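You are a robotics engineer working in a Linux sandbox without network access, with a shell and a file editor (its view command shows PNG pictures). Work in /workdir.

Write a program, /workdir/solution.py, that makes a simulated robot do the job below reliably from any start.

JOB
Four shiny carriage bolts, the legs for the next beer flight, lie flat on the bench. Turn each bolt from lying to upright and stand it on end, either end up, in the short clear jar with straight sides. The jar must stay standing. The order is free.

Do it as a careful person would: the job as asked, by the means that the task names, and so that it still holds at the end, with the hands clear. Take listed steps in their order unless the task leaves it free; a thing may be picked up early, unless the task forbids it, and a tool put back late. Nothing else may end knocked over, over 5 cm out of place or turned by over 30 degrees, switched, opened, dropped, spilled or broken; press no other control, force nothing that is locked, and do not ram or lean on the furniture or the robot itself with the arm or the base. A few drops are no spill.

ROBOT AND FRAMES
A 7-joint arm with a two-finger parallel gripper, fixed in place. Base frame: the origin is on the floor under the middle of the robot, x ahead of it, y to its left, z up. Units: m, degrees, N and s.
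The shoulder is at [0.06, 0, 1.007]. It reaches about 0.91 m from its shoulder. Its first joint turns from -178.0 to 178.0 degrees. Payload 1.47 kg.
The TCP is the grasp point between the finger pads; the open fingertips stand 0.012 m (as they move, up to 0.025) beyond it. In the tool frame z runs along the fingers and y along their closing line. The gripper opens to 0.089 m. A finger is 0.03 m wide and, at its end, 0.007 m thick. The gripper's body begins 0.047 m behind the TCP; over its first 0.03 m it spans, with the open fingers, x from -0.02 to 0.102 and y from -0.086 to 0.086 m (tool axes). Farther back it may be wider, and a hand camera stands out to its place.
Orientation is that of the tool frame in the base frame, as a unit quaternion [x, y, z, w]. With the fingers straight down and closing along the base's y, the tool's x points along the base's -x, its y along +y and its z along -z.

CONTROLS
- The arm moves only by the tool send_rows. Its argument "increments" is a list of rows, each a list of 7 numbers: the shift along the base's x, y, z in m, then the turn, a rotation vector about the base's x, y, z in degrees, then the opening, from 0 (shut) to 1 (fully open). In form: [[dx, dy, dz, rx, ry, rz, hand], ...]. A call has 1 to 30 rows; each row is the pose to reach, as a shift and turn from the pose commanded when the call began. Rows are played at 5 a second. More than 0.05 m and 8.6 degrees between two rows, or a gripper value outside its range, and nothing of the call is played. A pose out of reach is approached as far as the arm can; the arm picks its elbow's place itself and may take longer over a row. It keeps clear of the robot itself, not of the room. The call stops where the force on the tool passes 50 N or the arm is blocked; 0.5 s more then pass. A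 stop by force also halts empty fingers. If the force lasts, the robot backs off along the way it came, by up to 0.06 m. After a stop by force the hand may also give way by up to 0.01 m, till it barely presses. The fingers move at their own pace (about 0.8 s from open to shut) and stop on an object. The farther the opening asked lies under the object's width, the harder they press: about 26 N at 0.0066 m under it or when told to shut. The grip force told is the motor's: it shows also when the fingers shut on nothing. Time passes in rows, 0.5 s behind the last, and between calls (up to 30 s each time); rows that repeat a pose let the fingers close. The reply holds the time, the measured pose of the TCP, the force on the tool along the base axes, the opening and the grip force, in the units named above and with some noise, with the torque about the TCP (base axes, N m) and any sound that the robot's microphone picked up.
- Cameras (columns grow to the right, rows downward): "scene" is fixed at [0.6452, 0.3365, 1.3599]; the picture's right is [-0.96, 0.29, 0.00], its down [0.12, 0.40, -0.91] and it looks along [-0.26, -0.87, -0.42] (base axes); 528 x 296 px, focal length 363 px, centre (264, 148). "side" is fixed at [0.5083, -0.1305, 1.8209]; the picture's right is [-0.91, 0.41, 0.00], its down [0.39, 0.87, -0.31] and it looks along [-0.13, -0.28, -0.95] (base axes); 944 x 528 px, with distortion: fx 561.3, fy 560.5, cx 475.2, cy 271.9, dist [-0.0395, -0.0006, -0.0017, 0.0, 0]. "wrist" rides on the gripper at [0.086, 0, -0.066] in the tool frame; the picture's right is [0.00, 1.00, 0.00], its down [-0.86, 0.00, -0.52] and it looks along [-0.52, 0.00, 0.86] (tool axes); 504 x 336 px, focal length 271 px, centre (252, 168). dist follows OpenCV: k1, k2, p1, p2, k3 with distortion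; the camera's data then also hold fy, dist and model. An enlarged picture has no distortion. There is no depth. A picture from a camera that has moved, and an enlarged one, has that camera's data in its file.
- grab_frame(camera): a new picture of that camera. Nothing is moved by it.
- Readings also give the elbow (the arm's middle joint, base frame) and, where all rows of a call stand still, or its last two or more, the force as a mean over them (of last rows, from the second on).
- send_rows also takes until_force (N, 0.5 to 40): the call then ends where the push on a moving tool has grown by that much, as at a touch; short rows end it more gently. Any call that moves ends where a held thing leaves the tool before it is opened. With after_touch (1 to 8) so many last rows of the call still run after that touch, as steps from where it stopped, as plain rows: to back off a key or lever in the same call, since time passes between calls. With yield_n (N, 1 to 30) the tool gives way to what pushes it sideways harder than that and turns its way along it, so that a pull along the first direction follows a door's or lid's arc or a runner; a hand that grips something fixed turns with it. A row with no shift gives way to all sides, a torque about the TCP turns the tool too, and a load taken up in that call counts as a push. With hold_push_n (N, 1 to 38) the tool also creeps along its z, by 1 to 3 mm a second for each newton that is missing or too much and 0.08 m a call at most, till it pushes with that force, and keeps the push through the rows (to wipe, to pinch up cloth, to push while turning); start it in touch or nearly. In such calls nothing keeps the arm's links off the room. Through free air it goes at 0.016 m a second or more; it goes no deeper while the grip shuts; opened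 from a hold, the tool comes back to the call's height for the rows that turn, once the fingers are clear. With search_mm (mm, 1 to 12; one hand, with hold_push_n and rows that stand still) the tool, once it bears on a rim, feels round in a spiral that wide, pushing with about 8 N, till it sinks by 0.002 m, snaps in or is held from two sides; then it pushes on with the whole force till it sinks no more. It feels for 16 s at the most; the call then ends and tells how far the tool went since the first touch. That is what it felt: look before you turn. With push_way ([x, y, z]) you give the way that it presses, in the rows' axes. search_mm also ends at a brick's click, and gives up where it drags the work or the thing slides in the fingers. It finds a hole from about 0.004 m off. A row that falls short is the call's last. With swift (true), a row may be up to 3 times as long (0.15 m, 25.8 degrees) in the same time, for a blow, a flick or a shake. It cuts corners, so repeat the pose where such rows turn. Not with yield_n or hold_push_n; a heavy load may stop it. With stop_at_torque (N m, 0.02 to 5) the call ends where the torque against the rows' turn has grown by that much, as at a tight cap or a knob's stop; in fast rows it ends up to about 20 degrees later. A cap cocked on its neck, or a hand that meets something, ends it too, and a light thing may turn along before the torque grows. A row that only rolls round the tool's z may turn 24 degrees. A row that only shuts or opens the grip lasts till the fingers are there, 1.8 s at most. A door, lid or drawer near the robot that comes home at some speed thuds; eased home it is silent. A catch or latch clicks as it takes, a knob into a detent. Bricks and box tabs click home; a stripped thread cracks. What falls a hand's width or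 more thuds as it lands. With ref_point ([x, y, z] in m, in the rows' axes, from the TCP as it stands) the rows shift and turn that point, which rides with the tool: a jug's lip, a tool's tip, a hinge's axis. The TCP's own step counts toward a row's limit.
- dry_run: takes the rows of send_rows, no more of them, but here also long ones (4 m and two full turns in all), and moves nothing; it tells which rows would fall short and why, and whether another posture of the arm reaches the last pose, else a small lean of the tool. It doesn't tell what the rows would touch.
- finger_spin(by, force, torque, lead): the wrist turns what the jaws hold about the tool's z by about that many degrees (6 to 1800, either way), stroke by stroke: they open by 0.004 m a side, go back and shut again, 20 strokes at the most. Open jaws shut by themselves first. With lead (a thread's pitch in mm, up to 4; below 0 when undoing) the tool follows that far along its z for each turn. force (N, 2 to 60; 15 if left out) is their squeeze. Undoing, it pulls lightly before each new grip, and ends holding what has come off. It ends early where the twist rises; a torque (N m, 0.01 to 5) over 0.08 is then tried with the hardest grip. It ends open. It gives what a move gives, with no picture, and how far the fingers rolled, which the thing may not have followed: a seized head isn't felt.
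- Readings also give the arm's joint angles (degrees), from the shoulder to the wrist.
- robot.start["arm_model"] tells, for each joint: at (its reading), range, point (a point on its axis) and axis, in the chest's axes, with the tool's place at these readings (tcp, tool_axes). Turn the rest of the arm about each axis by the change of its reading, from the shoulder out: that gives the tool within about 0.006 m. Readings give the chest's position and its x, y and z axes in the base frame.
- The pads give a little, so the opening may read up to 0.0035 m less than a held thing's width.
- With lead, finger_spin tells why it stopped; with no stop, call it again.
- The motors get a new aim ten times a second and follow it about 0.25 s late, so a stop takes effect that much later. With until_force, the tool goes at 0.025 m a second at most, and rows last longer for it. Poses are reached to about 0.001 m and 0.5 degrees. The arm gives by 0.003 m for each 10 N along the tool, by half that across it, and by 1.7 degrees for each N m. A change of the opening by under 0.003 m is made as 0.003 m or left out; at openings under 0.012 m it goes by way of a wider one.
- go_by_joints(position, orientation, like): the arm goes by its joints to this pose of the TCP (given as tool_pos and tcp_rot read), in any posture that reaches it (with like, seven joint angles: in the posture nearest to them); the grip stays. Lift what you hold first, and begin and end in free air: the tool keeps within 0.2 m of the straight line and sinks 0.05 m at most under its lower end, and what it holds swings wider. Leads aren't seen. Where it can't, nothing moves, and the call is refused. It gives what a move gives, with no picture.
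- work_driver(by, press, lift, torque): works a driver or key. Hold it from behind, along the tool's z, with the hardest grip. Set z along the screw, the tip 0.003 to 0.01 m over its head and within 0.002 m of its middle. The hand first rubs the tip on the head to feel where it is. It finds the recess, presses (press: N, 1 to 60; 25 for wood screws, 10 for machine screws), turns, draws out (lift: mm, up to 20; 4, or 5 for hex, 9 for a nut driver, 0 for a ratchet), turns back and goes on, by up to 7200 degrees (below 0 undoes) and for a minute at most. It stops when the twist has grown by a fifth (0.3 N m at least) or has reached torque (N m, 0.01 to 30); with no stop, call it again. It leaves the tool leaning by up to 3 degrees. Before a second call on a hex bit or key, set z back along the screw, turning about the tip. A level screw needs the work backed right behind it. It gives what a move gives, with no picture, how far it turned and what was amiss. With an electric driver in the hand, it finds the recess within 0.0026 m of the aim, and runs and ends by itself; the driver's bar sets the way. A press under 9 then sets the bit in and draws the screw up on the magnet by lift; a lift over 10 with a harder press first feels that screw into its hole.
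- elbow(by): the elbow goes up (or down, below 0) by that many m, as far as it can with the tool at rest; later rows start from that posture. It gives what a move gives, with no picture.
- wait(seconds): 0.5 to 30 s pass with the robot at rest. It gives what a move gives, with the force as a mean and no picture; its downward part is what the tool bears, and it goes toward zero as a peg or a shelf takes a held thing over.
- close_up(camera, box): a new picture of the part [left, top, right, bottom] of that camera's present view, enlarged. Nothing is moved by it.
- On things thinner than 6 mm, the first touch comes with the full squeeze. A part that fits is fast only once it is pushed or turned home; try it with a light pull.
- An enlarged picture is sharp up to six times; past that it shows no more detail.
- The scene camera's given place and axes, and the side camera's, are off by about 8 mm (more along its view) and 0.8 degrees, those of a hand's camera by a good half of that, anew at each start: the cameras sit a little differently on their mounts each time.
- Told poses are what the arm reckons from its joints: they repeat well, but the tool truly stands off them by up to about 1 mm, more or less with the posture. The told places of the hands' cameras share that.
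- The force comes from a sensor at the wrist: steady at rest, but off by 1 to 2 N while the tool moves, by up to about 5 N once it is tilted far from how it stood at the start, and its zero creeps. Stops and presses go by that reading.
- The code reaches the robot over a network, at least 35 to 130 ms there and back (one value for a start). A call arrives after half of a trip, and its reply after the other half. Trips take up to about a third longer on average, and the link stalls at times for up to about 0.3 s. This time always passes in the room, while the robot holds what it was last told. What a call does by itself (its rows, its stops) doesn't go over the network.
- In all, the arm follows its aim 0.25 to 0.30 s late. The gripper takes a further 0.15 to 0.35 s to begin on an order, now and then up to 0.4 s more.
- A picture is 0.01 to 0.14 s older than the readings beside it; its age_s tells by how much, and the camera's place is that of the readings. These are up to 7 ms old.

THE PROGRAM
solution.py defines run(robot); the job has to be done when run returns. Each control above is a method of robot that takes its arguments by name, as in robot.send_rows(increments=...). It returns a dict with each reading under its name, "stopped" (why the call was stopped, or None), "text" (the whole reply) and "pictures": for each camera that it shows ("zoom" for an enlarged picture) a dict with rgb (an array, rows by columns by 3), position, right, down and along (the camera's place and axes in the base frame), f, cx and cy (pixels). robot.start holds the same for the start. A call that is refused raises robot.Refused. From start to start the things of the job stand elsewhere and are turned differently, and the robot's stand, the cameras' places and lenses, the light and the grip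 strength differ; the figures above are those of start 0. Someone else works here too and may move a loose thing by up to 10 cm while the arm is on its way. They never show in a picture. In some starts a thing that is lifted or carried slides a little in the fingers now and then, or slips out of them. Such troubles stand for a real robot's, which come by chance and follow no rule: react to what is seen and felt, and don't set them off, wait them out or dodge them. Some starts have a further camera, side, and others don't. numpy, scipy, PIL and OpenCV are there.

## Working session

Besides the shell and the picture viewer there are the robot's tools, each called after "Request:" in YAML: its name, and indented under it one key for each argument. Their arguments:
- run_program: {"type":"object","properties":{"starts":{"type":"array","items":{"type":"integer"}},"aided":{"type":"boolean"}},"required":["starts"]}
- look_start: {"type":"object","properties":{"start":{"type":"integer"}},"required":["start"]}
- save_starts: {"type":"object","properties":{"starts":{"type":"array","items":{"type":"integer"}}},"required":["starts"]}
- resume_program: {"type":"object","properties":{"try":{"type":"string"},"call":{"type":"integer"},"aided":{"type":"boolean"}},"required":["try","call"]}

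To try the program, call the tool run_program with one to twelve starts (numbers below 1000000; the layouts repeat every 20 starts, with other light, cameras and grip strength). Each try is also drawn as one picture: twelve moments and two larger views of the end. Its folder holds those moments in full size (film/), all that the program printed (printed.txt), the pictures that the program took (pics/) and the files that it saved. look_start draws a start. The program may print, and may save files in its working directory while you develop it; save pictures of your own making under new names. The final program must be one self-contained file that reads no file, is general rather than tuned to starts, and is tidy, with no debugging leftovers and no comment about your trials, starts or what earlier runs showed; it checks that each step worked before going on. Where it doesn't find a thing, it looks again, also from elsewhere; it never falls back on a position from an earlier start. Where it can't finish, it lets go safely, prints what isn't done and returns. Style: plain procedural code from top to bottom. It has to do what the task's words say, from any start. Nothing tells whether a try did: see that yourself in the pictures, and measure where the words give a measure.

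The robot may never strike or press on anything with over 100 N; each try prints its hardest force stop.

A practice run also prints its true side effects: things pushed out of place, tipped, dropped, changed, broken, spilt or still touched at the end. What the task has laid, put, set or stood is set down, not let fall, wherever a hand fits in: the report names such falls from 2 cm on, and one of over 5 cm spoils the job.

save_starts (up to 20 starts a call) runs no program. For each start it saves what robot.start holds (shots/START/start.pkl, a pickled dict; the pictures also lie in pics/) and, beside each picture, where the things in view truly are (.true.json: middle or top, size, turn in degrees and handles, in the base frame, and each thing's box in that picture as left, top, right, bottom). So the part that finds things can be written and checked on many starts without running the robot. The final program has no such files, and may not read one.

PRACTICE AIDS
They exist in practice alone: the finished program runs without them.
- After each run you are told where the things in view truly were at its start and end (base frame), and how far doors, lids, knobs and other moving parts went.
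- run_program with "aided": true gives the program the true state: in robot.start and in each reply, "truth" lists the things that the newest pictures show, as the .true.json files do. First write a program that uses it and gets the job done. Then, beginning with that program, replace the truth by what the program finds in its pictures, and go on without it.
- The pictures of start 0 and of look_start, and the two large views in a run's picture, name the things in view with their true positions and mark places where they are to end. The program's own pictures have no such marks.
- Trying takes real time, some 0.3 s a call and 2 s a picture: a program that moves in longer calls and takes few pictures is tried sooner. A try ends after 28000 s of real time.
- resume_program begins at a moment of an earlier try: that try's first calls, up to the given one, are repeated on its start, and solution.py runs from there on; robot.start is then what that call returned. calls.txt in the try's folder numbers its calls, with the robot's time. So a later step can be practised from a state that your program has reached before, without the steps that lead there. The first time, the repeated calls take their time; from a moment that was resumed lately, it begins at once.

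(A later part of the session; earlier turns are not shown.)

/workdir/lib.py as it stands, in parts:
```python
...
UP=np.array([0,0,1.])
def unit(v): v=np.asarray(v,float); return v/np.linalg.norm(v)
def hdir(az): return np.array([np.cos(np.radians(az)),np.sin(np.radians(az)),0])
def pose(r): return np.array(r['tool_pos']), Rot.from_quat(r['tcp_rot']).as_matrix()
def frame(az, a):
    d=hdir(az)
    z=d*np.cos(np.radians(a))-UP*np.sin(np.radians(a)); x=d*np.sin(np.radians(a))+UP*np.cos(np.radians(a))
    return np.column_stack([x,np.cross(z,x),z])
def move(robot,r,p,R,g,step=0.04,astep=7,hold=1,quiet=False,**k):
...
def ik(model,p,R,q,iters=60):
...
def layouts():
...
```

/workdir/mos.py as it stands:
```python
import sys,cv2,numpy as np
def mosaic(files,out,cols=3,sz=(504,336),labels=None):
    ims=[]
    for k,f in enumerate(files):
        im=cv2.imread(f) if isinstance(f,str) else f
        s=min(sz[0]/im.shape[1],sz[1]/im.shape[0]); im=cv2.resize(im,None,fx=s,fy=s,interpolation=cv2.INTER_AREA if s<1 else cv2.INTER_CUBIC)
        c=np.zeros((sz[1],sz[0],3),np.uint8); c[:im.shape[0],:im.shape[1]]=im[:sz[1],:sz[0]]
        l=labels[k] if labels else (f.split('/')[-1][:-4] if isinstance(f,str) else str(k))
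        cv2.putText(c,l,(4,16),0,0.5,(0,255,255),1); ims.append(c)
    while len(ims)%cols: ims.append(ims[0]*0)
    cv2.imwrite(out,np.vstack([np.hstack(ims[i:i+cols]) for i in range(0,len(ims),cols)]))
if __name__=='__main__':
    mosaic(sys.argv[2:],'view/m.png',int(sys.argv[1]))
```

View /workdir/view/m.png

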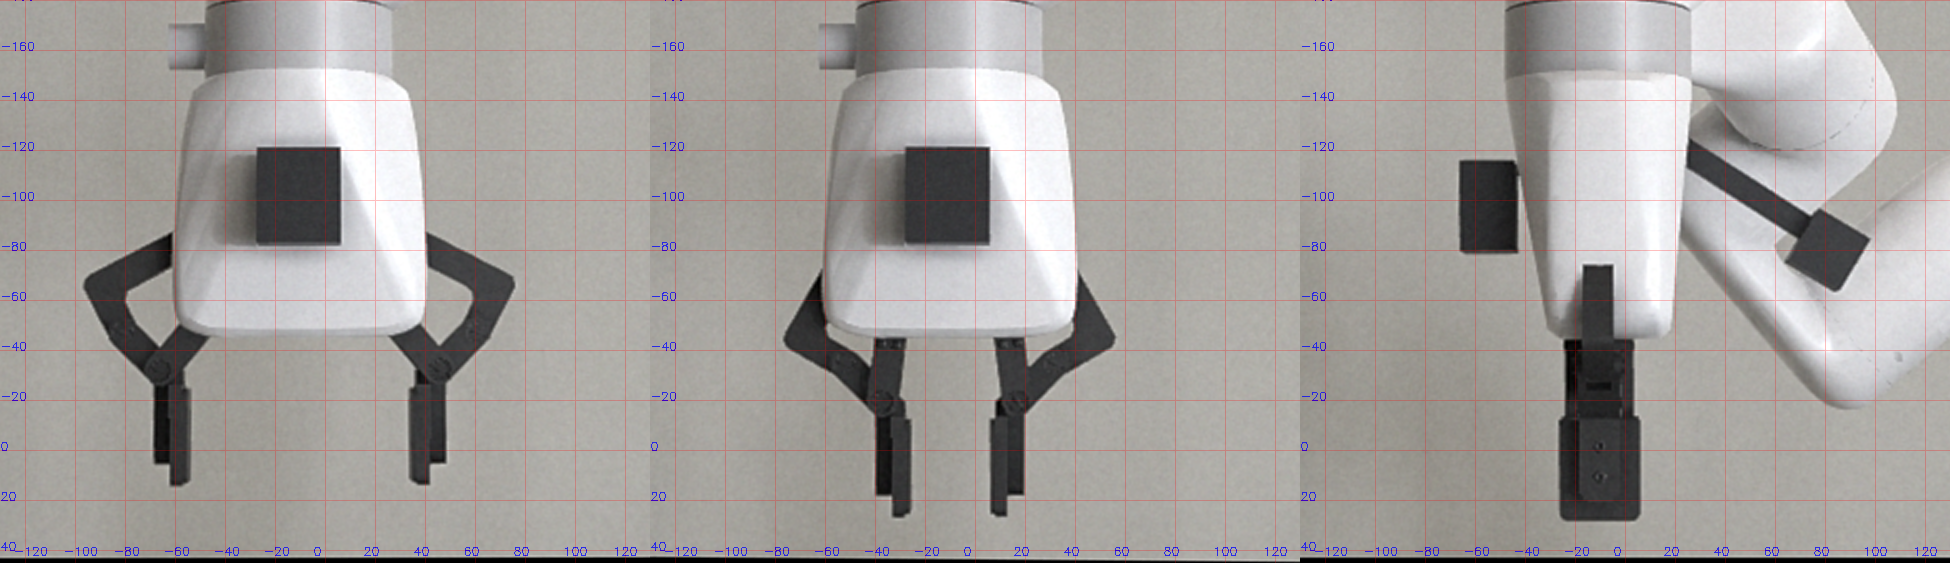

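```bash
cd /workdir
python3 - <<'EOF'
import sys; sys.path.insert(0,'/workdir')
from lib import *
np.set_printoptions(precision=3,suppress=True)
for i,(jar,B) in enumerate(layouts()):
    s=pickle.load(open(f'/workdir/shots/{i}/start.pkl','rb')); o=[]
    for c in ('scene','side'):
        P=s['pictures'][c]; t=(0.87-P['position'][2])/P['along'][2]; X=P['position']+t*P['along']
        d=X-B.mean(0); o.append(np.array([d@hdir(45),d@hdir(-45)]))
    print(i,*o,'mean bolt az,r',np.degrees(np.arctan2(B.mean(0)[1],B.mean(0)[0]-.06)).round(),np.hypot(B.mean(0)[1],B.mean(0)[0]-.06).round(3))
EOF
cat > solution.py <<'EOF'
import sys; sys.path.insert(0,'/workdir')
from lib import *
Z=0.86; PITCH=72
LOG=[]
def box(x,y,z):
    g=[np.linspace(a,b,max(2,int((b-a)/8)+1)) for a,b in (x,y,z)]
    return np.array(np.meshgrid(*g)).reshape(3,-1).T/1000
HAND=np.vstack([box((-16,16),(-30,30),(-40,25)),box((-7,7),(-67,67),(-70,-30)),box((-27,27),(-50,50),(-85,-47)),box((-37,37),(-50,50),(-190,-85)),box((-57,-33),(-17,17),(-118,-79)),box((74,108),(-17,17),(-98,-65))])
def clear(p,R,jar):
    X=p+HAND@R.T
    return np.maximum(np.hypot(*(X[:,:2]-jar[:2]).T)-0.036,X[:,2]-Z-0.118).min()
def align(a,b): return Rot.align_vectors([b],[a])[0].as_matrix()
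def azim(v): return np.degrees(np.arctan2(v[1],v[0]))
def run(robot):
    try: go(robot)
    finally: pickle.dump(LOG,open('log.pkl','wb'))
def go(robot):
    S={'r':robot.start}; model=robot.start['arm_model']
    def mv(p,R,g,**k):
        S['r']=move(robot,S['r'],p,R,g,quiet=True,**k)
        r=S['r']
        if r['stopped'] and 'as was asked' not in r['stopped']: print('STOP',r['t'],r['stopped'])
        return r
    def snap(tag,pt=None,w=0.06,cam='wrist'):
        q=robot.grab_frame(camera=cam); P=q['pictures'][cam]; Zm=None
        if pt is not None:
            d=np.array(pt)-P['position']; z=d@P['along']; u=P['cx']+P['f']*(d@P['right'])/z; v=P['cy']+P['f']*(d@P['down'])/z; s=P['f']*w/z
            h,wd=P['rgb'].shape[:2]
            Zm=robot.close_up(camera=cam,box=[int(max(0,u-s*1.5)),int(max(0,v-s)),int(min(wd,u+s*1.5)),int(min(h,v+s))])['pictures']['zoom']
        th=[t for t in q['truth'] if 'size' in t]
        LOG.append(dict(tag=tag,P=P,zoom=Zm,truth=th,r={k:v for k,v in S['r'].items() if k not in('pictures','truth')}))
        return th
    def world():
        th=[]
        for c in ('scene','side'):
            if c in robot.start['pictures']: th+=[t for t in robot.grab_frame(camera=c)['truth'] if 'size' in t]
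        th=list({(t['name'],tuple(np.round(t['centre'],3))):t for t in th}.values())
        return np.array([t for t in th if 'jar' in t['name']][0]['centre']),[t for t in th if 'bolt' in t['name']]
    def posture(p,R):
        az=azim(p-[0.06,0,0]); q,e,_=ik(model,p,R,[az,5,0,100,0,60,((az-azim(R[:,0])+180)%360)-180])
        S['r']=robot.go_by_joints(position=list(p),orientation=list(Rot.from_matrix(R).as_quat()),like=list(q))
    def cam_at(c,R): return c-R@np.array([0.086,0,-0.066])
    jar,B=world(); first=(jar,[b['centre'] for b in B])
    mid=np.mean([b['centre'] for b in B],0)
    for k,da in enumerate((0,-20,20)):
        az=azim(mid-[0.06,0,0])+da; R=frame(az,65); p=cam_at(np.array([0.06,0,Z+0.45])+hdir(az)*0.55,R)
        if k==0: posture(p,R)
        mv(p,R,1); snap('survey')
        if k==0:
            S['r']=S['r']; LOG[-1]['fingers']=robot.close_up(camera='wrist',box=[40,190,464,336])['pictures']['zoom']
    good=[]; placed=0; phi0=azim(jar-[0.06,0,0])-58
    for it in range(7):
        jar,B=world(); L=[b for b in B if b['tilt']>60 and b['centre'][2]>0.8]
        print('-- t',S['r']['t'],'jar',jar,[(b['centre'],b['yaw'],b['tilt']) for b in B])
        if not L or placed==4: break
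        def grip(b):
            n=hdir(b['yaw']+90); R=frame(b['yaw']+90,PITCH); head=np.array(b['centre'])-n*0.0535; head[2]=Z+0.011
            return head-R@np.array([-0.008,0,0.0171]),R,head,n
        b=max(L,key=lambda b:min(clear(*grip(b)[:2],jar),0.05)); p,R,head,n=grip(b); c=clear(p,R,jar)
        if abs(b['yaw']+135)>30: print('odd yaw'); break
        mv([*S['r']['tool_pos'][:2],max(1.06,S['r']['tool_pos'][2])],pose(S['r'])[1],0.37)
        mv(p+UP*0.16,R,0.37); snap('high'); mv(p+UP*0.10,R,0.37)
        th=snap('bolt',b['centre'],0.075)
        if min(np.linalg.norm(np.array(t['centre'])-b['centre']) for t in th)>0.003: print('MOVED'); continue
        if c<0.008:
            print('relocate',c)
            Rv=frame(azim(n),90); pv=head+n*0.06; pv[2]=Z+0.0265
            mv(pv+UP*0.12,Rv,0.3); mv(pv+UP*0.012,Rv,0.3); r=mv(pv-UP*0.006,Rv,0.3,step=0.002,until_force=2.5); print('touch',r['tool_pos'][2]-Z)
            pv[2]=r['tool_pos'][2]+0.0015; mv(pv,Rv,0.3); r=mv(pv,Rv,0,hold=3); print('gap',r['finger_gap']); snap('shaft')
            h2,n2=min(good,key=lambda g:np.linalg.norm(g[0]-head)); R2=frame(azim(n2),90); p2=h2+n2*0.06; p2[2]=pv[2]
            mv(pv+UP*0.02,Rv,0); mv(p2+UP*0.02,R2,0,step=0.025); r=mv(p2-UP*0.004,R2,0,step=0.002,until_force=2.5); print('set',r['tool_pos'][2]-Z)
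            mv(r['tool_pos'],R2,0.3,hold=3); mv(p2+UP*0.12,R2,0.3); continue
        mv(p+UP*0.015,R,0.37,step=0.02); snap('near')
        r=mv(p-UP*0.008,R,0.37,step=0.002,until_force=2.5); tz=r['tool_pos'][2]
        p[2]=tz+0.0015; r=mv(p,R,0.37); r=mv(p,R,0,hold=3); p0,R0=pose(r)
        h=R0.T@(head-p0); h[1]=0; ax=R0.T@unit(n-UP*np.tan(np.radians(3.8))); ax[1]=0; ax=unit(ax)
        print('pick touch %.4f gap %.4f h'%(tz-Z,r['finger_gap']),h.round(4),r['joint angles'])
        good.append((head,n))
        def held(tag):
            p1,R1=pose(S['r']); m=p1+R1@(h+ax*0.0535); th=snap(tag,m,0.06)
            th=[t for t in th if 'bolt' in t['name']]
            if not th: print('  ',tag,'none'); return
            t=min(th,key=lambda t:np.linalg.norm(m-t['centre']))
            print('  ',tag,S['r']['t'],'d',(R1.T@(t['centre']-m)*1000).round(),'tilt',t['tilt'],'exp %.0f'%np.degrees(np.arccos(-(R1@ax)[2])),S['r']['finger_gap'],S['r']['grip_force'])
        held('grip')
        mv(p+UP*0.03,R,0,step=0.015); held('lift')
        mv(p+UP*0.16,R,0); held('up')
        jar,B=world()
        azj=azim(jar-[0.06,0,0]); Rl=frame(azj,PITCH)
        mv(cam_at(np.array([*jar[:2],Z+0.29])+hdir(azj+90)*0.06+hdir(azj)*0.02,Rl),Rl,0); snap('jarheld',[*jar[:2],Z+0.084],0.055); held('over')
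        spot,dphi=((0,0),(76,-30),(-76,30),(180,0))[placed]
        Rv=frame(phi0+dphi+180,PITCH+90); Rv=align(Rv@ax,-UP)@Rv; d=hdir(phi0+spot)
        up=unit(UP+d*np.tan(np.radians(6.5))); Rk=align(UP,up)@Rv
        def at(z): return np.array([jar[0],jar[1],Z+z])+d*0.010+up*0.110-Rk@h
        mv([*S['r']['tool_pos'][:2],Z+0.26],Rl,0)
        mv(at(0.14)-hdir(phi0+dphi)*0.1,Rk,0); held('turned'); print('  ',S['r']['joint angles'])
        mv(at(0.135),Rk,0); held('hover')
        j2,_=world()
        if np.linalg.norm(j2-jar)>0.002: print('JAR MOVED',j2-jar); jar=j2; mv(at(0.135),Rk,0)
        if S['r']['finger_gap']<0.01: print('LOST'); mv(S['r']['tool_pos'],Rk,0.37,hold=3); continue
        r=mv(at(0.06),Rk,0,step=0.005,until_force=2.5); held('mid')
        r=mv(at(-0.004),Rk,0,step=0.004,until_force=2.5); p1,R1=pose(r); print('   tip',(p1+R1@(h+ax*0.11)-[*jar[:2],Z]).round(4)); held('down')
        mv(p1,R1,0.027/0.089,hold=3); mv(p1-R1[:,2]*0.03+UP*0.01,R1,0.027/0.089,step=0.01); snap('released'); mv(p1-R1[:,2]*0.05+UP*0.09,R1,0.37)
        mv(cam_at(np.array([*jar[:2],Z+0.30])+hdir(azj)*0.02,Rl),Rl,0.37); snap('jar',[*jar[:2],Z+0.084],0.055)
        placed+=1
    jar,B=world(); print('END jar',jar-first[0],[b['tilt'] for b in B])
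EOF
```

```text
0 [-0.293  0.073] [-0.072 -0.09 ] mean bolt az,r -44.0 0.609
1 [-0.388 -0.362] [-0.052 -0.184] mean bolt az,r -49.0 0.561
2 [0.494 0.054] [ 0.031 -0.188] mean bolt az,r -44.0 0.51
3 [-0.377 -0.27 ] [-0.048 -0.13 ] mean bolt az,r -50.0 0.511
4 [-0.372 -0.36 ] [-0.013 -0.11 ] mean bolt az,r -44.0 0.559
5 [-0.237 -0.345] [-0.023 -0.111] mean bolt az,r -44.0 0.51
6 [-0.414  0.15 ] [-0.049 -0.105] mean bolt az,r -39.0 0.513
7 [-0.337 -0.22 ] [-0.079 -0.082] mean bolt az,r -44.0 0.51
8 [ 0.247 -0.035] [-0.009 -0.094] mean bolt az,r -49.0 0.561
9 [-0.362 -0.065] [-0.054 -0.151] mean bolt az,r -39.0 0.562
10 [-0.305 -0.177] [-0.01  -0.216] mean bolt az,r -44.0 0.559
11 [ 0.422 -0.052] [-0.048 -0.115] mean bolt az,r -44.0 0.559
12 [-0.205 -0.314] [-0.026 -0.228] mean bolt az,r -44.0 0.609
13 [-0.48  -0.044] [-0.073 -0.2  ] mean bolt az,r -39.0 0.562
14 [0.795 0.55 ] [-0.024 -0.141] mean bolt az,r -44.0 0.559
15 [-0.452 -0.233] [-0.068 -0.216] mean bolt az,r -39.0 0.513
16 [ 0.422 -0.094] [ 0.055 -0.215] mean bolt az,r -49.0 0.611
17 [-0.167 -0.286] [ 0.035 -0.085] mean bolt az,r -49.0 0.561
18 [-0.161 -0.264] [ 0.019 -0.143] mean bolt az,r -50.0 0.511
19 [-0.238 -0.264] [ 0.04  -0.176] mean bolt az,r -50.0 0.511
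```

Request:
run_program:
  starts: [7]
  aided: true

```text
start 7: the program ran to its end; ended at 213 s after 233 calls; force stops 0; side effects: none; picture: runs/006_start7/film.png
truly, at the start (base frame, m): new carriage bolt middle [0.602, -0.178, 0.868], turned -135.0 degrees; finish jar middle [0.422, -0.2, 0.902], turned 54.0 degrees; new carriage bolt middle [0.518, -0.263, 0.868], turned -135.0 degrees; new carriage bolt middle [0.334, -0.447, 0.868], turned -135.0 degrees; new carriage bolt middle [0.249, -0.532, 0.868], turned -135.0 degrees
truly, at the end (base frame, m): new carriage bolt middle [0.406, -0.205, 0.922], turned 33.0 degrees; finish jar middle [0.422, -0.2, 0.902], turned 54.0 degrees; new carriage bolt middle [0.42, -0.183, 0.922], turned 4.0 degrees; new carriage bolt middle [0.422, -0.217, 0.922], turned 2.0 degrees; new carriage bolt middle [0.439, -0.203, 0.922], turned -27.0 degrees; start button middle [0.454, -0.588, 0.926], slid to -0.0 (shut 0.0, open 0.003)
truly, parts that move: start button slides from 0 (shut) to 3 (open) mm: -0 at the start, -0 to -0 on the way, -0 at the end; second hold-down clamp turns from 0 (shut) to 90 (open) degrees: 0 at the start, 0 to 0 on the way, 0 at the end; stop button slides from 0 (shut) to 5 (open) mm: 0 at the start, 0 to 0 on the way, 0 at the end; router power switch turns from 0 (shut) to 90 (open) degrees: 0 at the start, 0 to 0 on the way, 0 at the end; program dial turns from 0 (shut) to 90 (open) degrees: 0 at the start, 0 to 0 on the way, 0 at the end; first hold-down clamp turns from 0 (shut) to 90 (open) degrees: 0 at the start, 0 to 0 on the way, 0 at the end
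0.  0. -1.] tilt 86 exp 86 0.0216 25.9
   over 75.2 d [-0. -0.  0.] tilt 86 exp 86 0.0216 25.5
   turned 81.3 d [-0. -0.  1.] tilt 6 exp 6 0.0216 26.2
   [-3.7, 22.7, 22.8, 85.3, -58.3, 126.1, -57.4]
   hover 83.0 d [ 0. -0. -0.] tilt 7 exp 7 0.0216 26.2
   mid 87.2 d [ 0. -1.  0.] tilt 7 exp 7 0.0216 26.0
   tip [ 0.0091 -0.0025  0.0055]
   down 91.3 d [-0. -1. -0.] tilt 7 exp 7 0.0216 25.8
-- t 101.1 jar [ 0.422 -0.2    0.902] [([0.602, -0.178, 0.868], -135.0, 87), ([0.518, -0.263, 0.868], -135.0, 87), ([0.422, -0.217, 0.922], 2.0, 7), ([0.439, -0.203, 0.922], -27.0, 8)]
pick touch 0.0281 gap 0.0216 h [-0.0081  0.      0.0169] [-29.7, 7.7, 16.5, 126.4, -21.1, 32.7, 47.9]
   grip 113.2 d [ 0. -0. -0.] tilt 87 exp 86 0.0216 26.1
   lift 114.8 d [ 0. -0. -0.] tilt 87 exp 87 0.0216 25.7
   up 116.7 d [ 1. -0. -0.] tilt 87 exp 87 0.0216 26.0
   over 118.8 d [ 1. -0. -0.] tilt 86 exp 86 0.0216 26.1
   turned 125.8 d [0. 0. 0.] tilt 6 exp 7 0.0216 26.0
   [6.3, -73.2, 8.9, 168.5, -61.8, 62.4, -87.4]
   hover 127.5 d [ 1. -0.  1.] tilt 6 exp 6 0.0216 25.8
   mid 131.9 d [ 1. -1.  0.] tilt 6 exp 7 0.0216 26.3
   tip [-0.0087 -0.0034  0.0065]
   down 135.9 d [1. 0. 0.] tilt 6 exp 7 0.0216 26.4
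-- t 146.6 jar [ 0.422 -0.2    0.902] [([0.406, -0.205, 0.922], 33.0, 7), ([0.518, -0.263, 0.868], -135.0, 87), ([0.422, -0.217, 0.922], 2.0, 7), ([0.439, -0.203, 0.922], -27.0, 8)]
relocate -0.02580102959840902
touch 0.025000000000000022
gap 0.0092
set 0.02739999999999998
-- t 167.9 jar [ 0.422 -0.2    0.902] [([0.406, -0.205, 0.922], 33.0, 7), ([0.601, -0.178, 0.868], -135.0, 87), ([0.422, -0.217, 0.922], 2.0, 7), ([0.439, -0.203, 0.922], -27.0, 8)]
pick touch 0.0285 gap 0.0216 h [-0.0081  0.      0.0179] [-8.3, 6.8, -5.4, 127.6, -16.7, 30.9, 44.7]
   grip 179.7 d [ 0. -1. -0.] tilt 87 exp 86 0.0216 25.6
   lift 181.1 d [ 0.  0. -0.] tilt 86 exp 86 0.0216 25.9
   up 183.0 d [-0. -0. -0.] tilt 86 exp 86 0.0216 25.5
   over 185.2 d [ 0. -1. -1.] tilt 86 exp 86 0.0216 26.2
   turned 191.9 d [-0. -0.  0.] tilt 7 exp 7 0.0216 25.7
   [12.7, -13.6, 16.0, 131.0, -60.9, 102.1, -56.3]
   hover 193.5 d [1. 0. 0.] tilt 7 exp 7 0.0216 25.9
   mid 198.0 d [-0. -0.  0.] tilt 7 exp 7 0.0216 25.6
   tip [-0.001   0.0109  0.0056]
   down 201.9 d [-0.  0. -0.] tilt 6 exp 6 0.0216 25.9
-- t 212.2 jar [ 0.422 -0.2    0.902] [([0.406, -0.205, 0.922], 33.0, 7), ([0.42, -0.183, 0.922], 4.0, 6), ([0.422, -0.217, 0.922], 2.0, 7), ([0.439, -0.203, 0.922], -27.0, 8)]
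END jar [0. 0. 0.] [7, 6, 7, 8]
```

```bash
cd /workdir; python3 - <<'EOF'
s=open('solution.py').read()
s=s.replace("""    try: go(robot)
""","""    global print
    import builtins; f=open('log.txt','w')
    print=lambda *a: builtins.print(*a,file=f,flush=True)
    try: go(robot)
""")
s=s.replace("phi0=azim(jar-[0.06,0,0])-58","phi0=azim(jar-[0.06,0,0])-np.interp(np.hypot(jar[0]-0.06,jar[1]),[0.36,0.6],[85,60])")
open('solution.py','w').write(s)
EOF
cp solution.py aided1.py
```

```text
(no output)
```

Request:
run_program:
  starts: [0,1,2,3,4,5,6,8,9,10]
  aided: true

```text
start 0: the program ran to its end; ended at 204 s after 232 calls; force stops 0; side effects: none; picture: runs/007_start0/film.png
truly, at the start (base frame, m): new carriage bolt middle [0.673, -0.249, 0.868], turned -135.0 degrees; finish jar middle [0.564, -0.433, 0.902], turned -24.0 degrees; new carriage bolt middle [0.588, -0.334, 0.868], turned -135.0 degrees; new carriage bolt middle [0.404, -0.517, 0.868], turned -135.0 degrees; new carriage bolt middle [0.32, -0.602, 0.868], turned -135.0 degrees
truly, at the end (base frame, m): new carriage bolt middle [0.57, -0.428, 0.917], turned -5.0 degrees; finish jar middle [0.564, -0.433, 0.902], turned -24.0 degrees; new carriage bolt middle [0.572, -0.441, 0.918], turned 1.0 degrees; new carriage bolt middle [0.51, -0.37, 0.868], turned -95.0 degrees; new carriage bolt middle [0.553, -0.424, 0.92], turned 18.0 degrees; start button middle [0.525, -0.659, 0.926], slid to -0.0 (shut 0.0, open 0.003); second hold-down clamp middle [0.691, -0.627, 0.948], turned to 0.0 degrees (shut 0.0, open 90.0); stop button middle [0.482, -0.701, 0.935], slid to 0.0 (shut 0.0, open 0.005); router power switch middle [0.569, -0.703, 0.932], turned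 to 0.0 degrees (shut 0.0, open 90.0); program dial middle [0.531, -0.742, 0.932], turned to 0.0 degrees (shut 0.0, open 90.0); first hold-down clamp middle [0.939, -0.38, 0.948], turned to 0.0 degrees (shut 0.0, open 90.0)
truly, parts that move: start button slides from 0 (shut) to 3 (open) mm: -0 at the start, -0 to -0 on the way, -0 at the end; stop button slides from 0 (shut) to 5 (open) mm: 0 at the start, 0 to 0 on the way, 0 at the end; first hold-down clamp turns from 0 (shut) to 90 (open) degrees: 0 at the start, 0 to 0 on the way, 0 at the end; second hold-down clamp turns from 0 (shut) to 90 (open) degrees: 0 at the start, 0 to 0 on the way, 0 at the end; router power switch turns from 0 (shut) to 90 (open) degrees: 0 at the start, 0 to 0 on the way, 0 at the end; program dial turns from 0 (shut) to 90 (open) degrees: 0 at the start, 0 to 0 on the way, 0 at the end; router spindle slides from 0 (shut) to 67 (open) mm: 0 at the start, 0 to 0 on the way, 0 at the end; collet nut turns from 0 (shut) to 360 (open) degrees: 0 at the start, 0 to 0 on the way, 0 at the end

start 1: the program ran to its end; ended at 187 s after 214 calls; force stops 0; side effects: none; picture: runs/007_start1/film.png
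truly, at the start (base frame, m): new carriage bolt middle [0.602, -0.249, 0.868], turned -135.0 degrees; finish jar middle [0.433, -0.177, 0.902], turned 88.0 degrees; new carriage bolt middle [0.518, -0.334, 0.868], turned -135.0 degrees; new carriage bolt middle [0.334, -0.517, 0.868], turned -135.0 degrees; new carriage bolt middle [0.249, -0.602, 0.868], turned -135.0 degrees
truly, at the end (base frame, m): new carriage bolt middle [0.416, -0.177, 0.922], turned 15.0 degrees; finish jar middle [0.434, -0.177, 0.902], turned 88.0 degrees; new carriage bolt middle [0.438, -0.161, 0.922], turned -15.0 degrees; new carriage bolt middle [0.429, -0.194, 0.922], turned -15.0 degrees; new carriage bolt middle [0.448, -0.186, 0.922], turned -46.0 degrees
truly, parts that move: start button slides from 0 (shut) to 3 (open) mm: -0 at the start, -0 to -0 on the way, -0 at the end; stop button slides from 0 (shut) to 5 (open) mm: 0 at the start, 0 to 0 on the way, 0 at the end; second hold-down clamp turns from 0 (shut) to 90 (open) degrees: 0 at the start, 0 to 0 on the way, 0 at the end; router power switch turns from 0 (shut) to 90 (open) degrees: 0 at the start, 0 to 0 on the way, 0 at the end; program dial turns from 0 (shut) to 90 (open) degrees: 0 at the start, 0 to 0 on the way, 0 at the end; top supply drawer slides from 0 (shut) to 360 (open) mm: 0 at the start, 0 to 0 on the way, 0 at the end

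start 2: the program ran to its end; ended at 206 s after 233 calls; force stops 0; side effects: none; picture: runs/007_start2/film.png
truly, at the start (base frame, m): new carriage bolt middle [0.602, -0.178, 0.868], turned -135.0 degrees; finish jar middle [0.443, -0.166, 0.902], turned 106.0 degrees; new carriage bolt middle [0.518, -0.263, 0.868], turned -135.0 degrees; new carriage bolt middle [0.334, -0.447, 0.868], turned -135.0 degrees; new carriage bolt middle [0.249, -0.532, 0.868], turned -135.0 degrees
truly, at the end (base frame, m): new carriage bolt middle [0.426, -0.167, 0.922], turned 18.0 degrees; finish jar middle [0.443, -0.166, 0.902], turned 106.0 degrees; new carriage bolt middle [0.446, -0.149, 0.922], turned -12.0 degrees; new carriage bolt middle [0.439, -0.183, 0.922], turned -13.0 degrees; new carriage bolt middle [0.459, -0.174, 0.922], turned -42.0 degrees
truly, parts that move: start button slides from 0 (shut) to 3 (open) mm: -0 at the start, -0 to -0 on the way, -0 at the end; second hold-down clamp turns from 0 (shut) to 90 (open) degrees: 0 at the start, 0 to 0 on the way, 0 at the end; stop button slides from 0 (shut) to 5 (open) mm: 0 at the start, 0 to 0 on the way, 0 at the end; router power switch turns from 0 (shut) to 90 (open) degrees: 0 at the start, 0 to 0 on the way, 0 at the end; program dial turns from 0 (shut) to 90 (open) degrees: 0 at the start, 0 to 0 on the way, 0 at the end; first hold-down clamp turns from 0 (shut) to 90 (open) degrees: 0 at the start, 0 to 0 on the way, 0 at the end; top supply drawer slides from 0 (shut) to 360 (open) mm: 0 at the start, 0 to 0 on the way, 0 at the end

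start 3: the program ran to its end; ended at 216 s after 252 calls; force stops 0; side effects: none; picture: runs/007_start3/film.png
truly, at the start (base frame, m): new carriage bolt middle [0.567, -0.213, 0.868], turned -135.0 degrees; finish jar middle [0.144, -0.449, 0.902], turned -86.0 degrees; new carriage bolt middle [0.482, -0.298, 0.868], turned -135.0 degrees; new carriage bolt middle [0.298, -0.482, 0.868], turned -135.0 degrees; new carriage bolt middle [0.214, -0.567, 0.868], turned -135.0 degrees
truly, at the end (base frame, m): new carriage bolt middle [0.147, -0.44, 0.917], turned -59.0 degrees; finish jar middle [0.144, -0.449, 0.902], turned -86.0 degrees; new carriage bolt middle [0.154, -0.448, 0.919], turned 139.0 degrees; new carriage bolt middle [0.131, -0.448, 0.918], turned -6.0 degrees; new carriage bolt middle [0.144, -0.448, 0.922], turned -63.0 degrees; stop button middle [0.376, -0.666, 0.935], slid to 0.0 (shut 0.0, open 0.005); start button middle [0.419, -0.624, 0.926], slid to -0.0 (shut 0.0, open 0.003); program dial middle [0.425, -0.706, 0.932], turned to 0.0 degrees (shut 0.0, open 90.0); router power switch middle [0.463, -0.668, 0.932], turned to 0.0 degrees (shut 0.0, open 90.0)
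truly, parts that move: start button slides from 0 (shut) to 3 (open) mm: -0 at the start, -0 to -0 on the way, -0 at the end; second hold-down clamp turns from 0 (shut) to 90 (open) degrees: 0 at the start, 0 to 0 on the way, 0 at the end; stop button slides from 0 (shut) to 5 (open) mm: 0 at the start, 0 to 0 on the way, 0 at the end; router power switch turns from 0 (shut) to 90 (open) degrees: 0 at the start, 0 to 0 on the way, 0 at the end; program dial turns from 0 (shut) to 90 (open) degrees: 0 at the start, 0 to 0 on the way, 0 at the end; first hold-down clamp turns from 0 (shut) to 90 (open) degrees: 0 at the start, 0 to 0 on the way, 0 at the end; top supply drawer slides from 0 (shut) to 360 (open) mm: 0 at the start, 0 to 0 on the way, 0 at the end; inner cupboard door turns from 0 (shut) to 100 (open) degrees: 0 at the start, 0 to 0 on the way, 0 at the end

start 4: the program ran to its end; ended at 187 s after 220 calls; force stops 0; side effects: none; picture: runs/007_start4/film.png
truly, at the start (base frame, m): new carriage bolt middle [0.638, -0.213, 0.868], turned -135.0 degrees; finish jar middle [0.489, -0.431, 0.902], turned -135.0 degrees; new carriage bolt middle [0.553, -0.298, 0.868], turned -135.0 degrees; new carriage bolt middle [0.369, -0.482, 0.868], turned -135.0 degrees; new carriage bolt middle [0.284, -0.567, 0.868], turned -135.0 degrees
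truly, at the end (base frame, m): new carriage bolt middle [0.472, -0.428, 0.917], turned -21.0 degrees; finish jar middle [0.476, -0.434, 0.902], turned -139.0 degrees; new carriage bolt middle [0.501, -0.466, 0.868], turned -66.0 degrees; new carriage bolt middle [0.458, -0.43, 0.922], turned 17.0 degrees; new carriage bolt middle [0.483, -0.429, 0.921], turned -6.0 degrees; start button middle [0.489, -0.624, 0.926], slid to -0.0 (shut 0.0, open 0.003); stop button middle [0.447, -0.666, 0.935], slid to 0.0 (shut 0.0, open 0.005); second hold-down clamp middle [0.656, -0.592, 0.948], turned to 0.0 degrees (shut 0.0, open 90.0); router power switch middle [0.534, -0.668, 0.932], turned to 0.0 degrees (shut 0.0, open 90.0); program dial middle [0.496, -0.706, 0.932], turned to 0.0 degrees (shut 0.0, open 90.0)
truly, parts that move: start button slides from 0 (shut) to 3 (open) mm: -0 at the start, -0 to -0 on the way, -0 at the end; stop button slides from 0 (shut) to 5 (open) mm: 0 at the start, 0 to 0 on the way, 0 at the end; second hold-down clamp turns from 0 (shut) to 90 (open) degrees: 0 at the start, 0 to 0 on the way, 0 at the end; router power switch turns from 0 (shut) to 90 (open) degrees: 0 at the start, 0 to 0 on the way, 0 at the end; program dial turns from 0 (shut) to 90 (open) degrees: 0 at the start, 0 to 0 on the way, 0 at the end; first hold-down clamp turns from 0 (shut) to 90 (open) degrees: 0 at the start, 0 to 0 on the way, 0 at the end; top supply drawer slides from 0 (shut) to 360 (open) mm: 0 at the start, 0 to 0 on the way, 0 at the end; router spindle slides from 0 (shut) to 67 (open) mm: 0 at the start, 0 to 0 on the way, 0 at the end

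start 5: the program ran to its end; ended at 198 s after 233 calls; force stops 0; side effects: none; picture: runs/007_start5/film.png
truly, at the start (base frame, m): new carriage bolt middle [0.602, -0.178, 0.868], turned -135.0 degrees; finish jar middle [0.299, -0.313, 0.902], turned 62.0 degrees; new carriage bolt middle [0.518, -0.263, 0.868], turned -135.0 degrees; new carriage bolt middle [0.334, -0.447, 0.868], turned -135.0 degrees; new carriage bolt middle [0.249, -0.532, 0.868], turned -135.0 degrees
truly, at the end (base frame, m): new carriage bolt middle [0.395, -0.229, 0.868], turned -43.0 degrees; finish jar middle [0.299, -0.313, 0.902], turned 62.0 degrees; new carriage bolt middle [0.309, -0.327, 0.922], turned -64.0 degrees; new carriage bolt middle [0.311, -0.3, 0.922], turned -43.0 degrees; new carriage bolt middle [0.284, -0.305, 0.922], turned -14.0 degrees; start button middle [0.454, -0.588, 0.926], slid to -0.0 (shut 0.0, open 0.003); stop button middle [0.412, -0.631, 0.935], slid to 0.0 (shut 0.0, open 0.005); router power switch middle [0.499, -0.633, 0.932], turned to 0.0 degrees (shut 0.0, open 90.0)
truly, parts that move: start button slides from 0 (shut) to 3 (open) mm: -0 at the start, -0 to -0 on the way, -0 at the end; second hold-down clamp turns from 0 (shut) to 90 (open) degrees: 0 at the start, 0 to 0 on the way, 0 at the end; stop button slides from 0 (shut) to 5 (open) mm: 0 at the start, 0 to 0 on the way, 0 at the end; router power switch turns from 0 (shut) to 90 (open) degrees: 0 at the start, 0 to 0 on the way, 0 at the end; program dial turns from 0 (shut) to 90 (open) degrees: 0 at the start, 0 to 0 on the way, 0 at the end; first hold-down clamp turns from 0 (shut) to 90 (open) degrees: 0 at the start, 0 to 0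 on the way, 0 at the end; drill chuck turns from 0 (shut) to 360 (open) degrees: 0 at the start, 0 to 0 on the way, 0 at the end; drill switch turns from 0 (shut) to 90 (open) degrees: 0 at the start, 0 to 0 on the way, 0 at the end

start 6: the program ran to its end; ended at 212 s after 233 calls; force stops 0; side effects: none; picture: runs/007_start6/film.png
truly, at the start (base frame, m): new carriage bolt middle [0.638, -0.143, 0.868], turned -135.0 degrees; finish jar middle [0.438, -0.215, 0.902], turned 167.0 degrees; new carriage bolt middle [0.553, -0.228, 0.868], turned -135.0 degrees; new carriage bolt middle [0.369, -0.411, 0.868], turned -135.0 degrees; new carriage bolt middle [0.284, -0.496, 0.868], turned -135.0 degrees
truly, at the end (base frame, m): new carriage bolt middle [0.434, -0.231, 0.922], turned -16.0 degrees; finish jar middle [0.438, -0.215, 0.902], turned 167.0 degrees; new carriage bolt middle [0.443, -0.198, 0.922], turned -17.0 degrees; new carriage bolt middle [0.453, -0.223, 0.922], turned -47.0 degrees; new carriage bolt middle [0.421, -0.215, 0.922], turned 14.0 degrees; start button middle [0.489, -0.553, 0.926], slid to -0.0 (shut 0.0, open 0.003); stop button middle [0.447, -0.595, 0.935], slid to 0.0 (shut 0.0, open 0.005); second hold-down clamp middle [0.656, -0.521, 0.948], turned to 0.0 degrees (shut 0.0, open 90.0); router power switch middle [0.534, -0.597, 0.932], turned to 0.0 degrees (shut 0.0, open 90.0)
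truly, parts that move: start button slides from 0 (shut) to 3 (open) mm: -0 at the start, -0 to -0 on the way, -0 at the end; second hold-down clamp turns from 0 (shut) to 90 (open) degrees: 0 at the start, 0 to 0 on the way, 0 at the end; stop button slides from 0 (shut) to 5 (open) mm: 0 at the start, 0 to 0 on the way, 0 at the end; router power switch turns from 0 (shut) to 90 (open) degrees: 0 at the start, 0 to 0 on the way, 0 at the end; program dial turns from 0 (shut) to 90 (open) degrees: 0 at the start, 0 to 0 on the way, 0 at the end; first hold-down clamp turns from 0 (shut) to 90 (open) degrees: 0 at the start, 0 to 0 on the way, 0 at the end; second clamp stud slides from 0 (shut) to 3 (open) mm: 0 at the start, 0 to 0 on the way, 0 at the end

start 8: the program ran to its end; ended at 49 s after 64 calls; force stops 0; side effects: none; picture: runs/007_start8/film.png
truly, at the start (base frame, m): new carriage bolt middle [0.602, -0.249, 0.868], turned -135.0 degrees; finish jar middle [0.305, -0.361, 0.902], turned -66.0 degrees; new carriage bolt middle [0.518, -0.334, 0.868], turned -135.0 degrees; new carriage bolt middle [0.334, -0.518, 0.868], turned -135.0 degrees; new carriage bolt middle [0.249, -0.602, 0.868], turned -135.0 degrees
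truly, at the end (base frame, m): new carriage bolt middle [0.224, -0.452, 0.868], turned -43.0 degrees; finish jar middle [0.305, -0.361, 0.902], turned -66.0 degrees; new carriage bolt middle [0.518, -0.334, 0.868], turned -135.0 degrees; new carriage bolt middle [0.334, -0.518, 0.868], turned -135.0 degrees; new carriage bolt middle [0.249, -0.602, 0.868], turned -135.0 degrees; start button middle [0.454, -0.659, 0.926], slid to -0.0 (shut 0.0, open 0.003); stop button middle [0.412, -0.701, 0.935], slid to 0.0 (shut 0.0, open 0.005)
truly, parts that move: start button slides from 0 (shut) to 3 (open) mm: -0 at the start, -0 to -0 on the way, -0 at the end; stop button slides from 0 (shut) to 5 (open) mm: 0 at the start, 0 to 0 on the way, 0 at the end; second hold-down clamp turns from 0 (shut) to 90 (open) degrees: 0 at the start, 0 to 0 on the way, 0 at the end; router power switch turns from 0 (shut) to 90 (open) degrees: 0 at the start, 0 to 0 on the way, 0 at the end; first hold-down clamp turns from 0 (shut) to 90 (open) degrees: 0 at the start, 0 to 0 on the way, 0 at the end; top supply drawer slides from 0 (shut) to 360 (open) mm: 0 at the start, 0 to 0 on the way, 0 at the end; program dial turns from 0 (shut) to 90 (open) degrees: 0 at the start, 0 to 0 on the way, 0 at the end

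start 9: the program ran to its end; ended at 196 s after 233 calls; force stops 0; side effects: spare bolt on the floor; spare bolt was dropped, not set down; picture: runs/007_start9/film.png
truly, at the start (base frame, m): new carriage bolt middle [0.673, -0.178, 0.868], turned -135.0 degrees; finish jar middle [0.489, -0.138, 0.902], turned 60.0 degrees; new carriage bolt middle [0.588, -0.263, 0.868], turned -135.0 degrees; new carriage bolt middle [0.404, -0.447, 0.868], turned -135.0 degrees; new carriage bolt middle [0.32, -0.532, 0.868], turned -135.0 degrees
truly, at the end (base frame, m): new carriage bolt middle [0.483, -0.141, 0.917], turned 22.0 degrees; finish jar middle [0.489, -0.138, 0.902], turned 60.0 degrees; new carriage bolt middle [0.489, -0.123, 0.921], turned -4.0 degrees; new carriage bolt middle [0.506, -0.143, 0.922], turned -41.0 degrees
truly, parts that move: start button slides from 0 (shut) to 3 (open) mm: -0 at the start, -0 to -0 on the way, -0 at the end; stop button slides from 0 (shut) to 5 (open) mm: 0 at the start, 0 to 0 on the way, 0 at the end; second hold-down clamp turns from 0 (shut) to 90 (open) degrees: 0 at the start, 0 to 0 on the way, 0 at the end; router power switch turns from 0 (shut) to 90 (open) degrees: 0 at the start, 0 to 0 on the way, 0 at the end; program dial turns from 0 (shut) to 90 (open) degrees: 0 at the start, 0 to 0 on the way, 0 at the end

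start 10: the program ran to its end; ended at 217 s after 233 calls; force stops 0; side effects: none; picture: runs/007_start10/film.png
truly, at the start (base frame, m): new carriage bolt middle [0.638, -0.213, 0.868], turned -135.0 degrees; finish jar middle [0.421, -0.307, 0.902], turned -123.0 degrees; new carriage bolt middle [0.553, -0.298, 0.868], turned -135.0 degrees; new carriage bolt middle [0.369, -0.482, 0.868], turned -135.0 degrees; new carriage bolt middle [0.284, -0.567, 0.868], turned -135.0 degrees
truly, at the end (base frame, m): new carriage bolt middle [0.415, -0.323, 0.922], turned -23.0 degrees; finish jar middle [0.421, -0.307, 0.902], turned -123.0 degrees; new carriage bolt middle [0.429, -0.292, 0.922], turned -23.0 degrees; new carriage bolt middle [0.435, -0.317, 0.922], turned -54.0 degrees; new carriage bolt middle [0.404, -0.304, 0.922], turned 7.0 degrees; start button middle [0.489, -0.624, 0.926], slid to -0.0 (shut 0.0, open 0.003); stop button middle [0.447, -0.666, 0.935], slid to 0.0 (shut 0.0, open 0.005); second hold-down clamp middle [0.656, -0.592, 0.948], turned to 0.0 degrees (shut 0.0, open 90.0); router power switch middle [0.534, -0.668, 0.932], turned to 0.0 degrees (shut 0.0, open 90.0)
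truly, parts that move: start button slides from 0 (shut) to 3 (open) mm: -0 at the start, -0 to -0 on the way, -0 at the end; stop button slides from 0 (shut) to 5 (open) mm: 0 at the start, 0 to 0 on the way, 0 at the end; second hold-down clamp turns from 0 (shut) to 90 (open) degrees: 0 at the start, 0 to 0 on the way, 0 at the end; router power switch turns from 0 (shut) to 90 (open) degrees: 0 at the start, 0 to 0 on the way, 0 at the end; program dial turns from 0 (shut) to 90 (open) degrees: 0 at the start, 0 to 0 on the way, 0 at the end; first hold-down clamp turns from 0 (shut) to 90 (open) degrees: 0 at the start, 0 to 0 on the way, 0 at the end
```

```bash
cd /workdir
cat > an1.py <<'EOF'
import re,sys,glob
for f in sys.argv[1:]:
    print('==',f); last=None
    for l in open(f+'/log.txt'):
        m=re.match(r'\s+(\w+) ([\d.]+) d \[(.*?)\] tilt (\d+) exp (\d+) ([\d.]+)',l)
        if m:
            d=[float(x) for x in m[3].split()]; s=(*d,int(m[4])-int(m[5]))
            if m[1]=='grip': last=(0,0,0,0)
            if last is None or max(abs(a-b) for a,b in zip(s,last))>=2: print('  ',m[1],m[2],d,'tilt',m[4],m[5],m[6]); last=s
        elif l.startswith('pick'): print(' pick')
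        elif re.match('STOP|MOVED|JAR|LOST|END|odd|reloc',l) or 'none' in l: print(' ',l.strip()[:110])
EOF
python3 an1.py runs/007_start{0,1,2,3,4,5,6,8,9,10} | uniq -c | cut -c6-
```

```text
 1 == runs/007_start0
 2  pick
 1    down 102.8 [-0.0, 1.0, 2.0] tilt 51 53 0.0216
 2  pick
 1    lift 173.1 [0.0, -2.0, 0.0] tilt 87 87 0.0216
 1    turned 183.9 [0.0, -0.0, 0.0] tilt 7 6 0.0216
 1    mid 190.3 [-3.0, -0.0, 6.0] tilt 14 7 0.0216
 1    down 193.1 [-5.0, 0.0, 10.0] tilt 18 6 0.0216
 1   END jar [0. 0. 0.] [29, 27, 87, 18]
 1 == runs/007_start1
 4  pick
 1   END jar [0.001 0.    0.   ] [7, 7, 8, 8]
 1 == runs/007_start2
 3  pick
 1   relocate -0.02827316555340864
 1  pick
 1   END jar [0. 0. 0.] [7, 8, 7, 7]
 1 == runs/007_start3
 1  pick
 1    turned 32.1 [1.0, -1.0, 3.0] tilt 1 6 0.0216
 1  pick
 1    up 65.8 [-1.0, 1.0, 3.0] tilt 83 86 0.022
 1    over 68.5 [-3.0, 1.0, 7.0] tilt 78 86 0.022
 1    turned 74.2 [-2.0, 0.0, 8.0] tilt 13 6 0.0216
 1    mid 77.7 [-4.0, -0.0, 11.0] tilt 16 7 0.0216
 1    down 78.8 [-8.0, -0.0, 14.0] tilt 22 7 0.0216
 1   relocate 0.0024426808034821584
 1  pick
 1    over 126.5 [-3.0, 0.0, 8.0] tilt 78 87 0.0216
 1    turned 133.1 [-1.0, -0.0, 8.0] tilt 12 6 0.0216
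 1   relocate -0.01905841441005038
 1  pick
 1    turned 197.5 [2.0, -0.0, -0.0] tilt 7 7 0.0216
 1    mid 203.1 [-0.0, -2.0, 5.0] tilt 12 6 0.0216
 1    down 205.8 [-2.0, -1.0, 8.0] tilt 17 6 0.0216
 1   END jar [0. 0. 0.] [27, 22, 25, 13]
 1 == runs/007_start4
 2  pick
 1    down 90.0 [3.0, -1.0, -12.0] tilt 14 4 0.0216
 1  pick
 1    down 132.3 [-0.0, 2.0, -1.0] tilt 8 7 0.0216
 1  pick
 1    mid 173.1 [-3.0, 1.0, 6.0] tilt 13 6 0.0216
 1    down 176.1 [-5.0, 2.0, 9.0] tilt 18 6 0.0216
 1   END jar [-0.013 -0.003  0.   ] [29, 87, 7, 13]
 1 == runs/007_start5
 1  pick
 1    up 24.8 [-1.0, -1.0, 3.0] tilt 82 86 0.022
 1    over 27.5 [-3.0, -1.0, 6.0] tilt 78 86 0.022
 1    turned 33.5 [-2.0, 0.0, 7.0] tilt 2 6 0.022
 2  pick
 1   relocate -0.01484966590057282
 1  pick
 1   END jar [0. 0. 0.] [87, 6, 7, 7]
 1 == runs/007_start6
 3  pick
 1   relocate -0.02382362346976006
 1  pick
 1   END jar [0. 0. 0.] [7, 7, 8, 7]
 1 == runs/007_start8
 1  pick
 1    over 27.0 [-3.0, -1.0, 7.0] tilt 78 87 0.0217
 1    turned 33.0 [-3.0, 0.0, 7.0] tilt 2 7 0.0217
 1   odd yaw
 1   END jar [0. 0. 0.] [87, 87, 87, 87]
 1 == runs/007_start9
 1  pick
 1    over 27.8 [-1.0, 0.0, 2.0] tilt 82 86 0.0215
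 1    turned 33.5 [-3.0, -1.0, 6.0] tilt 2 6 0.0215
 2  pick
 1    over 108.7 [-1.0, -0.0, 3.0] tilt 82 86 0.0215
 1    turned 115.0 [-2.0, 0.0, 3.0] tilt 8 7 0.0215
 1   relocate -0.01219969944065269
 1  pick
 1    up 168.7 [-1.0, -1.0, 3.0] tilt 83 86 0.0218
 1    turned 176.7 [-1.0, -0.0, 3.0] tilt 10 7 0.0218
 1   END jar [0. 0. 0.] [29, 12, 7]
 1 == runs/007_start10
 3  pick
 1   relocate -0.002446732969978792
 1  pick
 1   END jar [0. 0. 0.] [8, 7, 8, 6]
```

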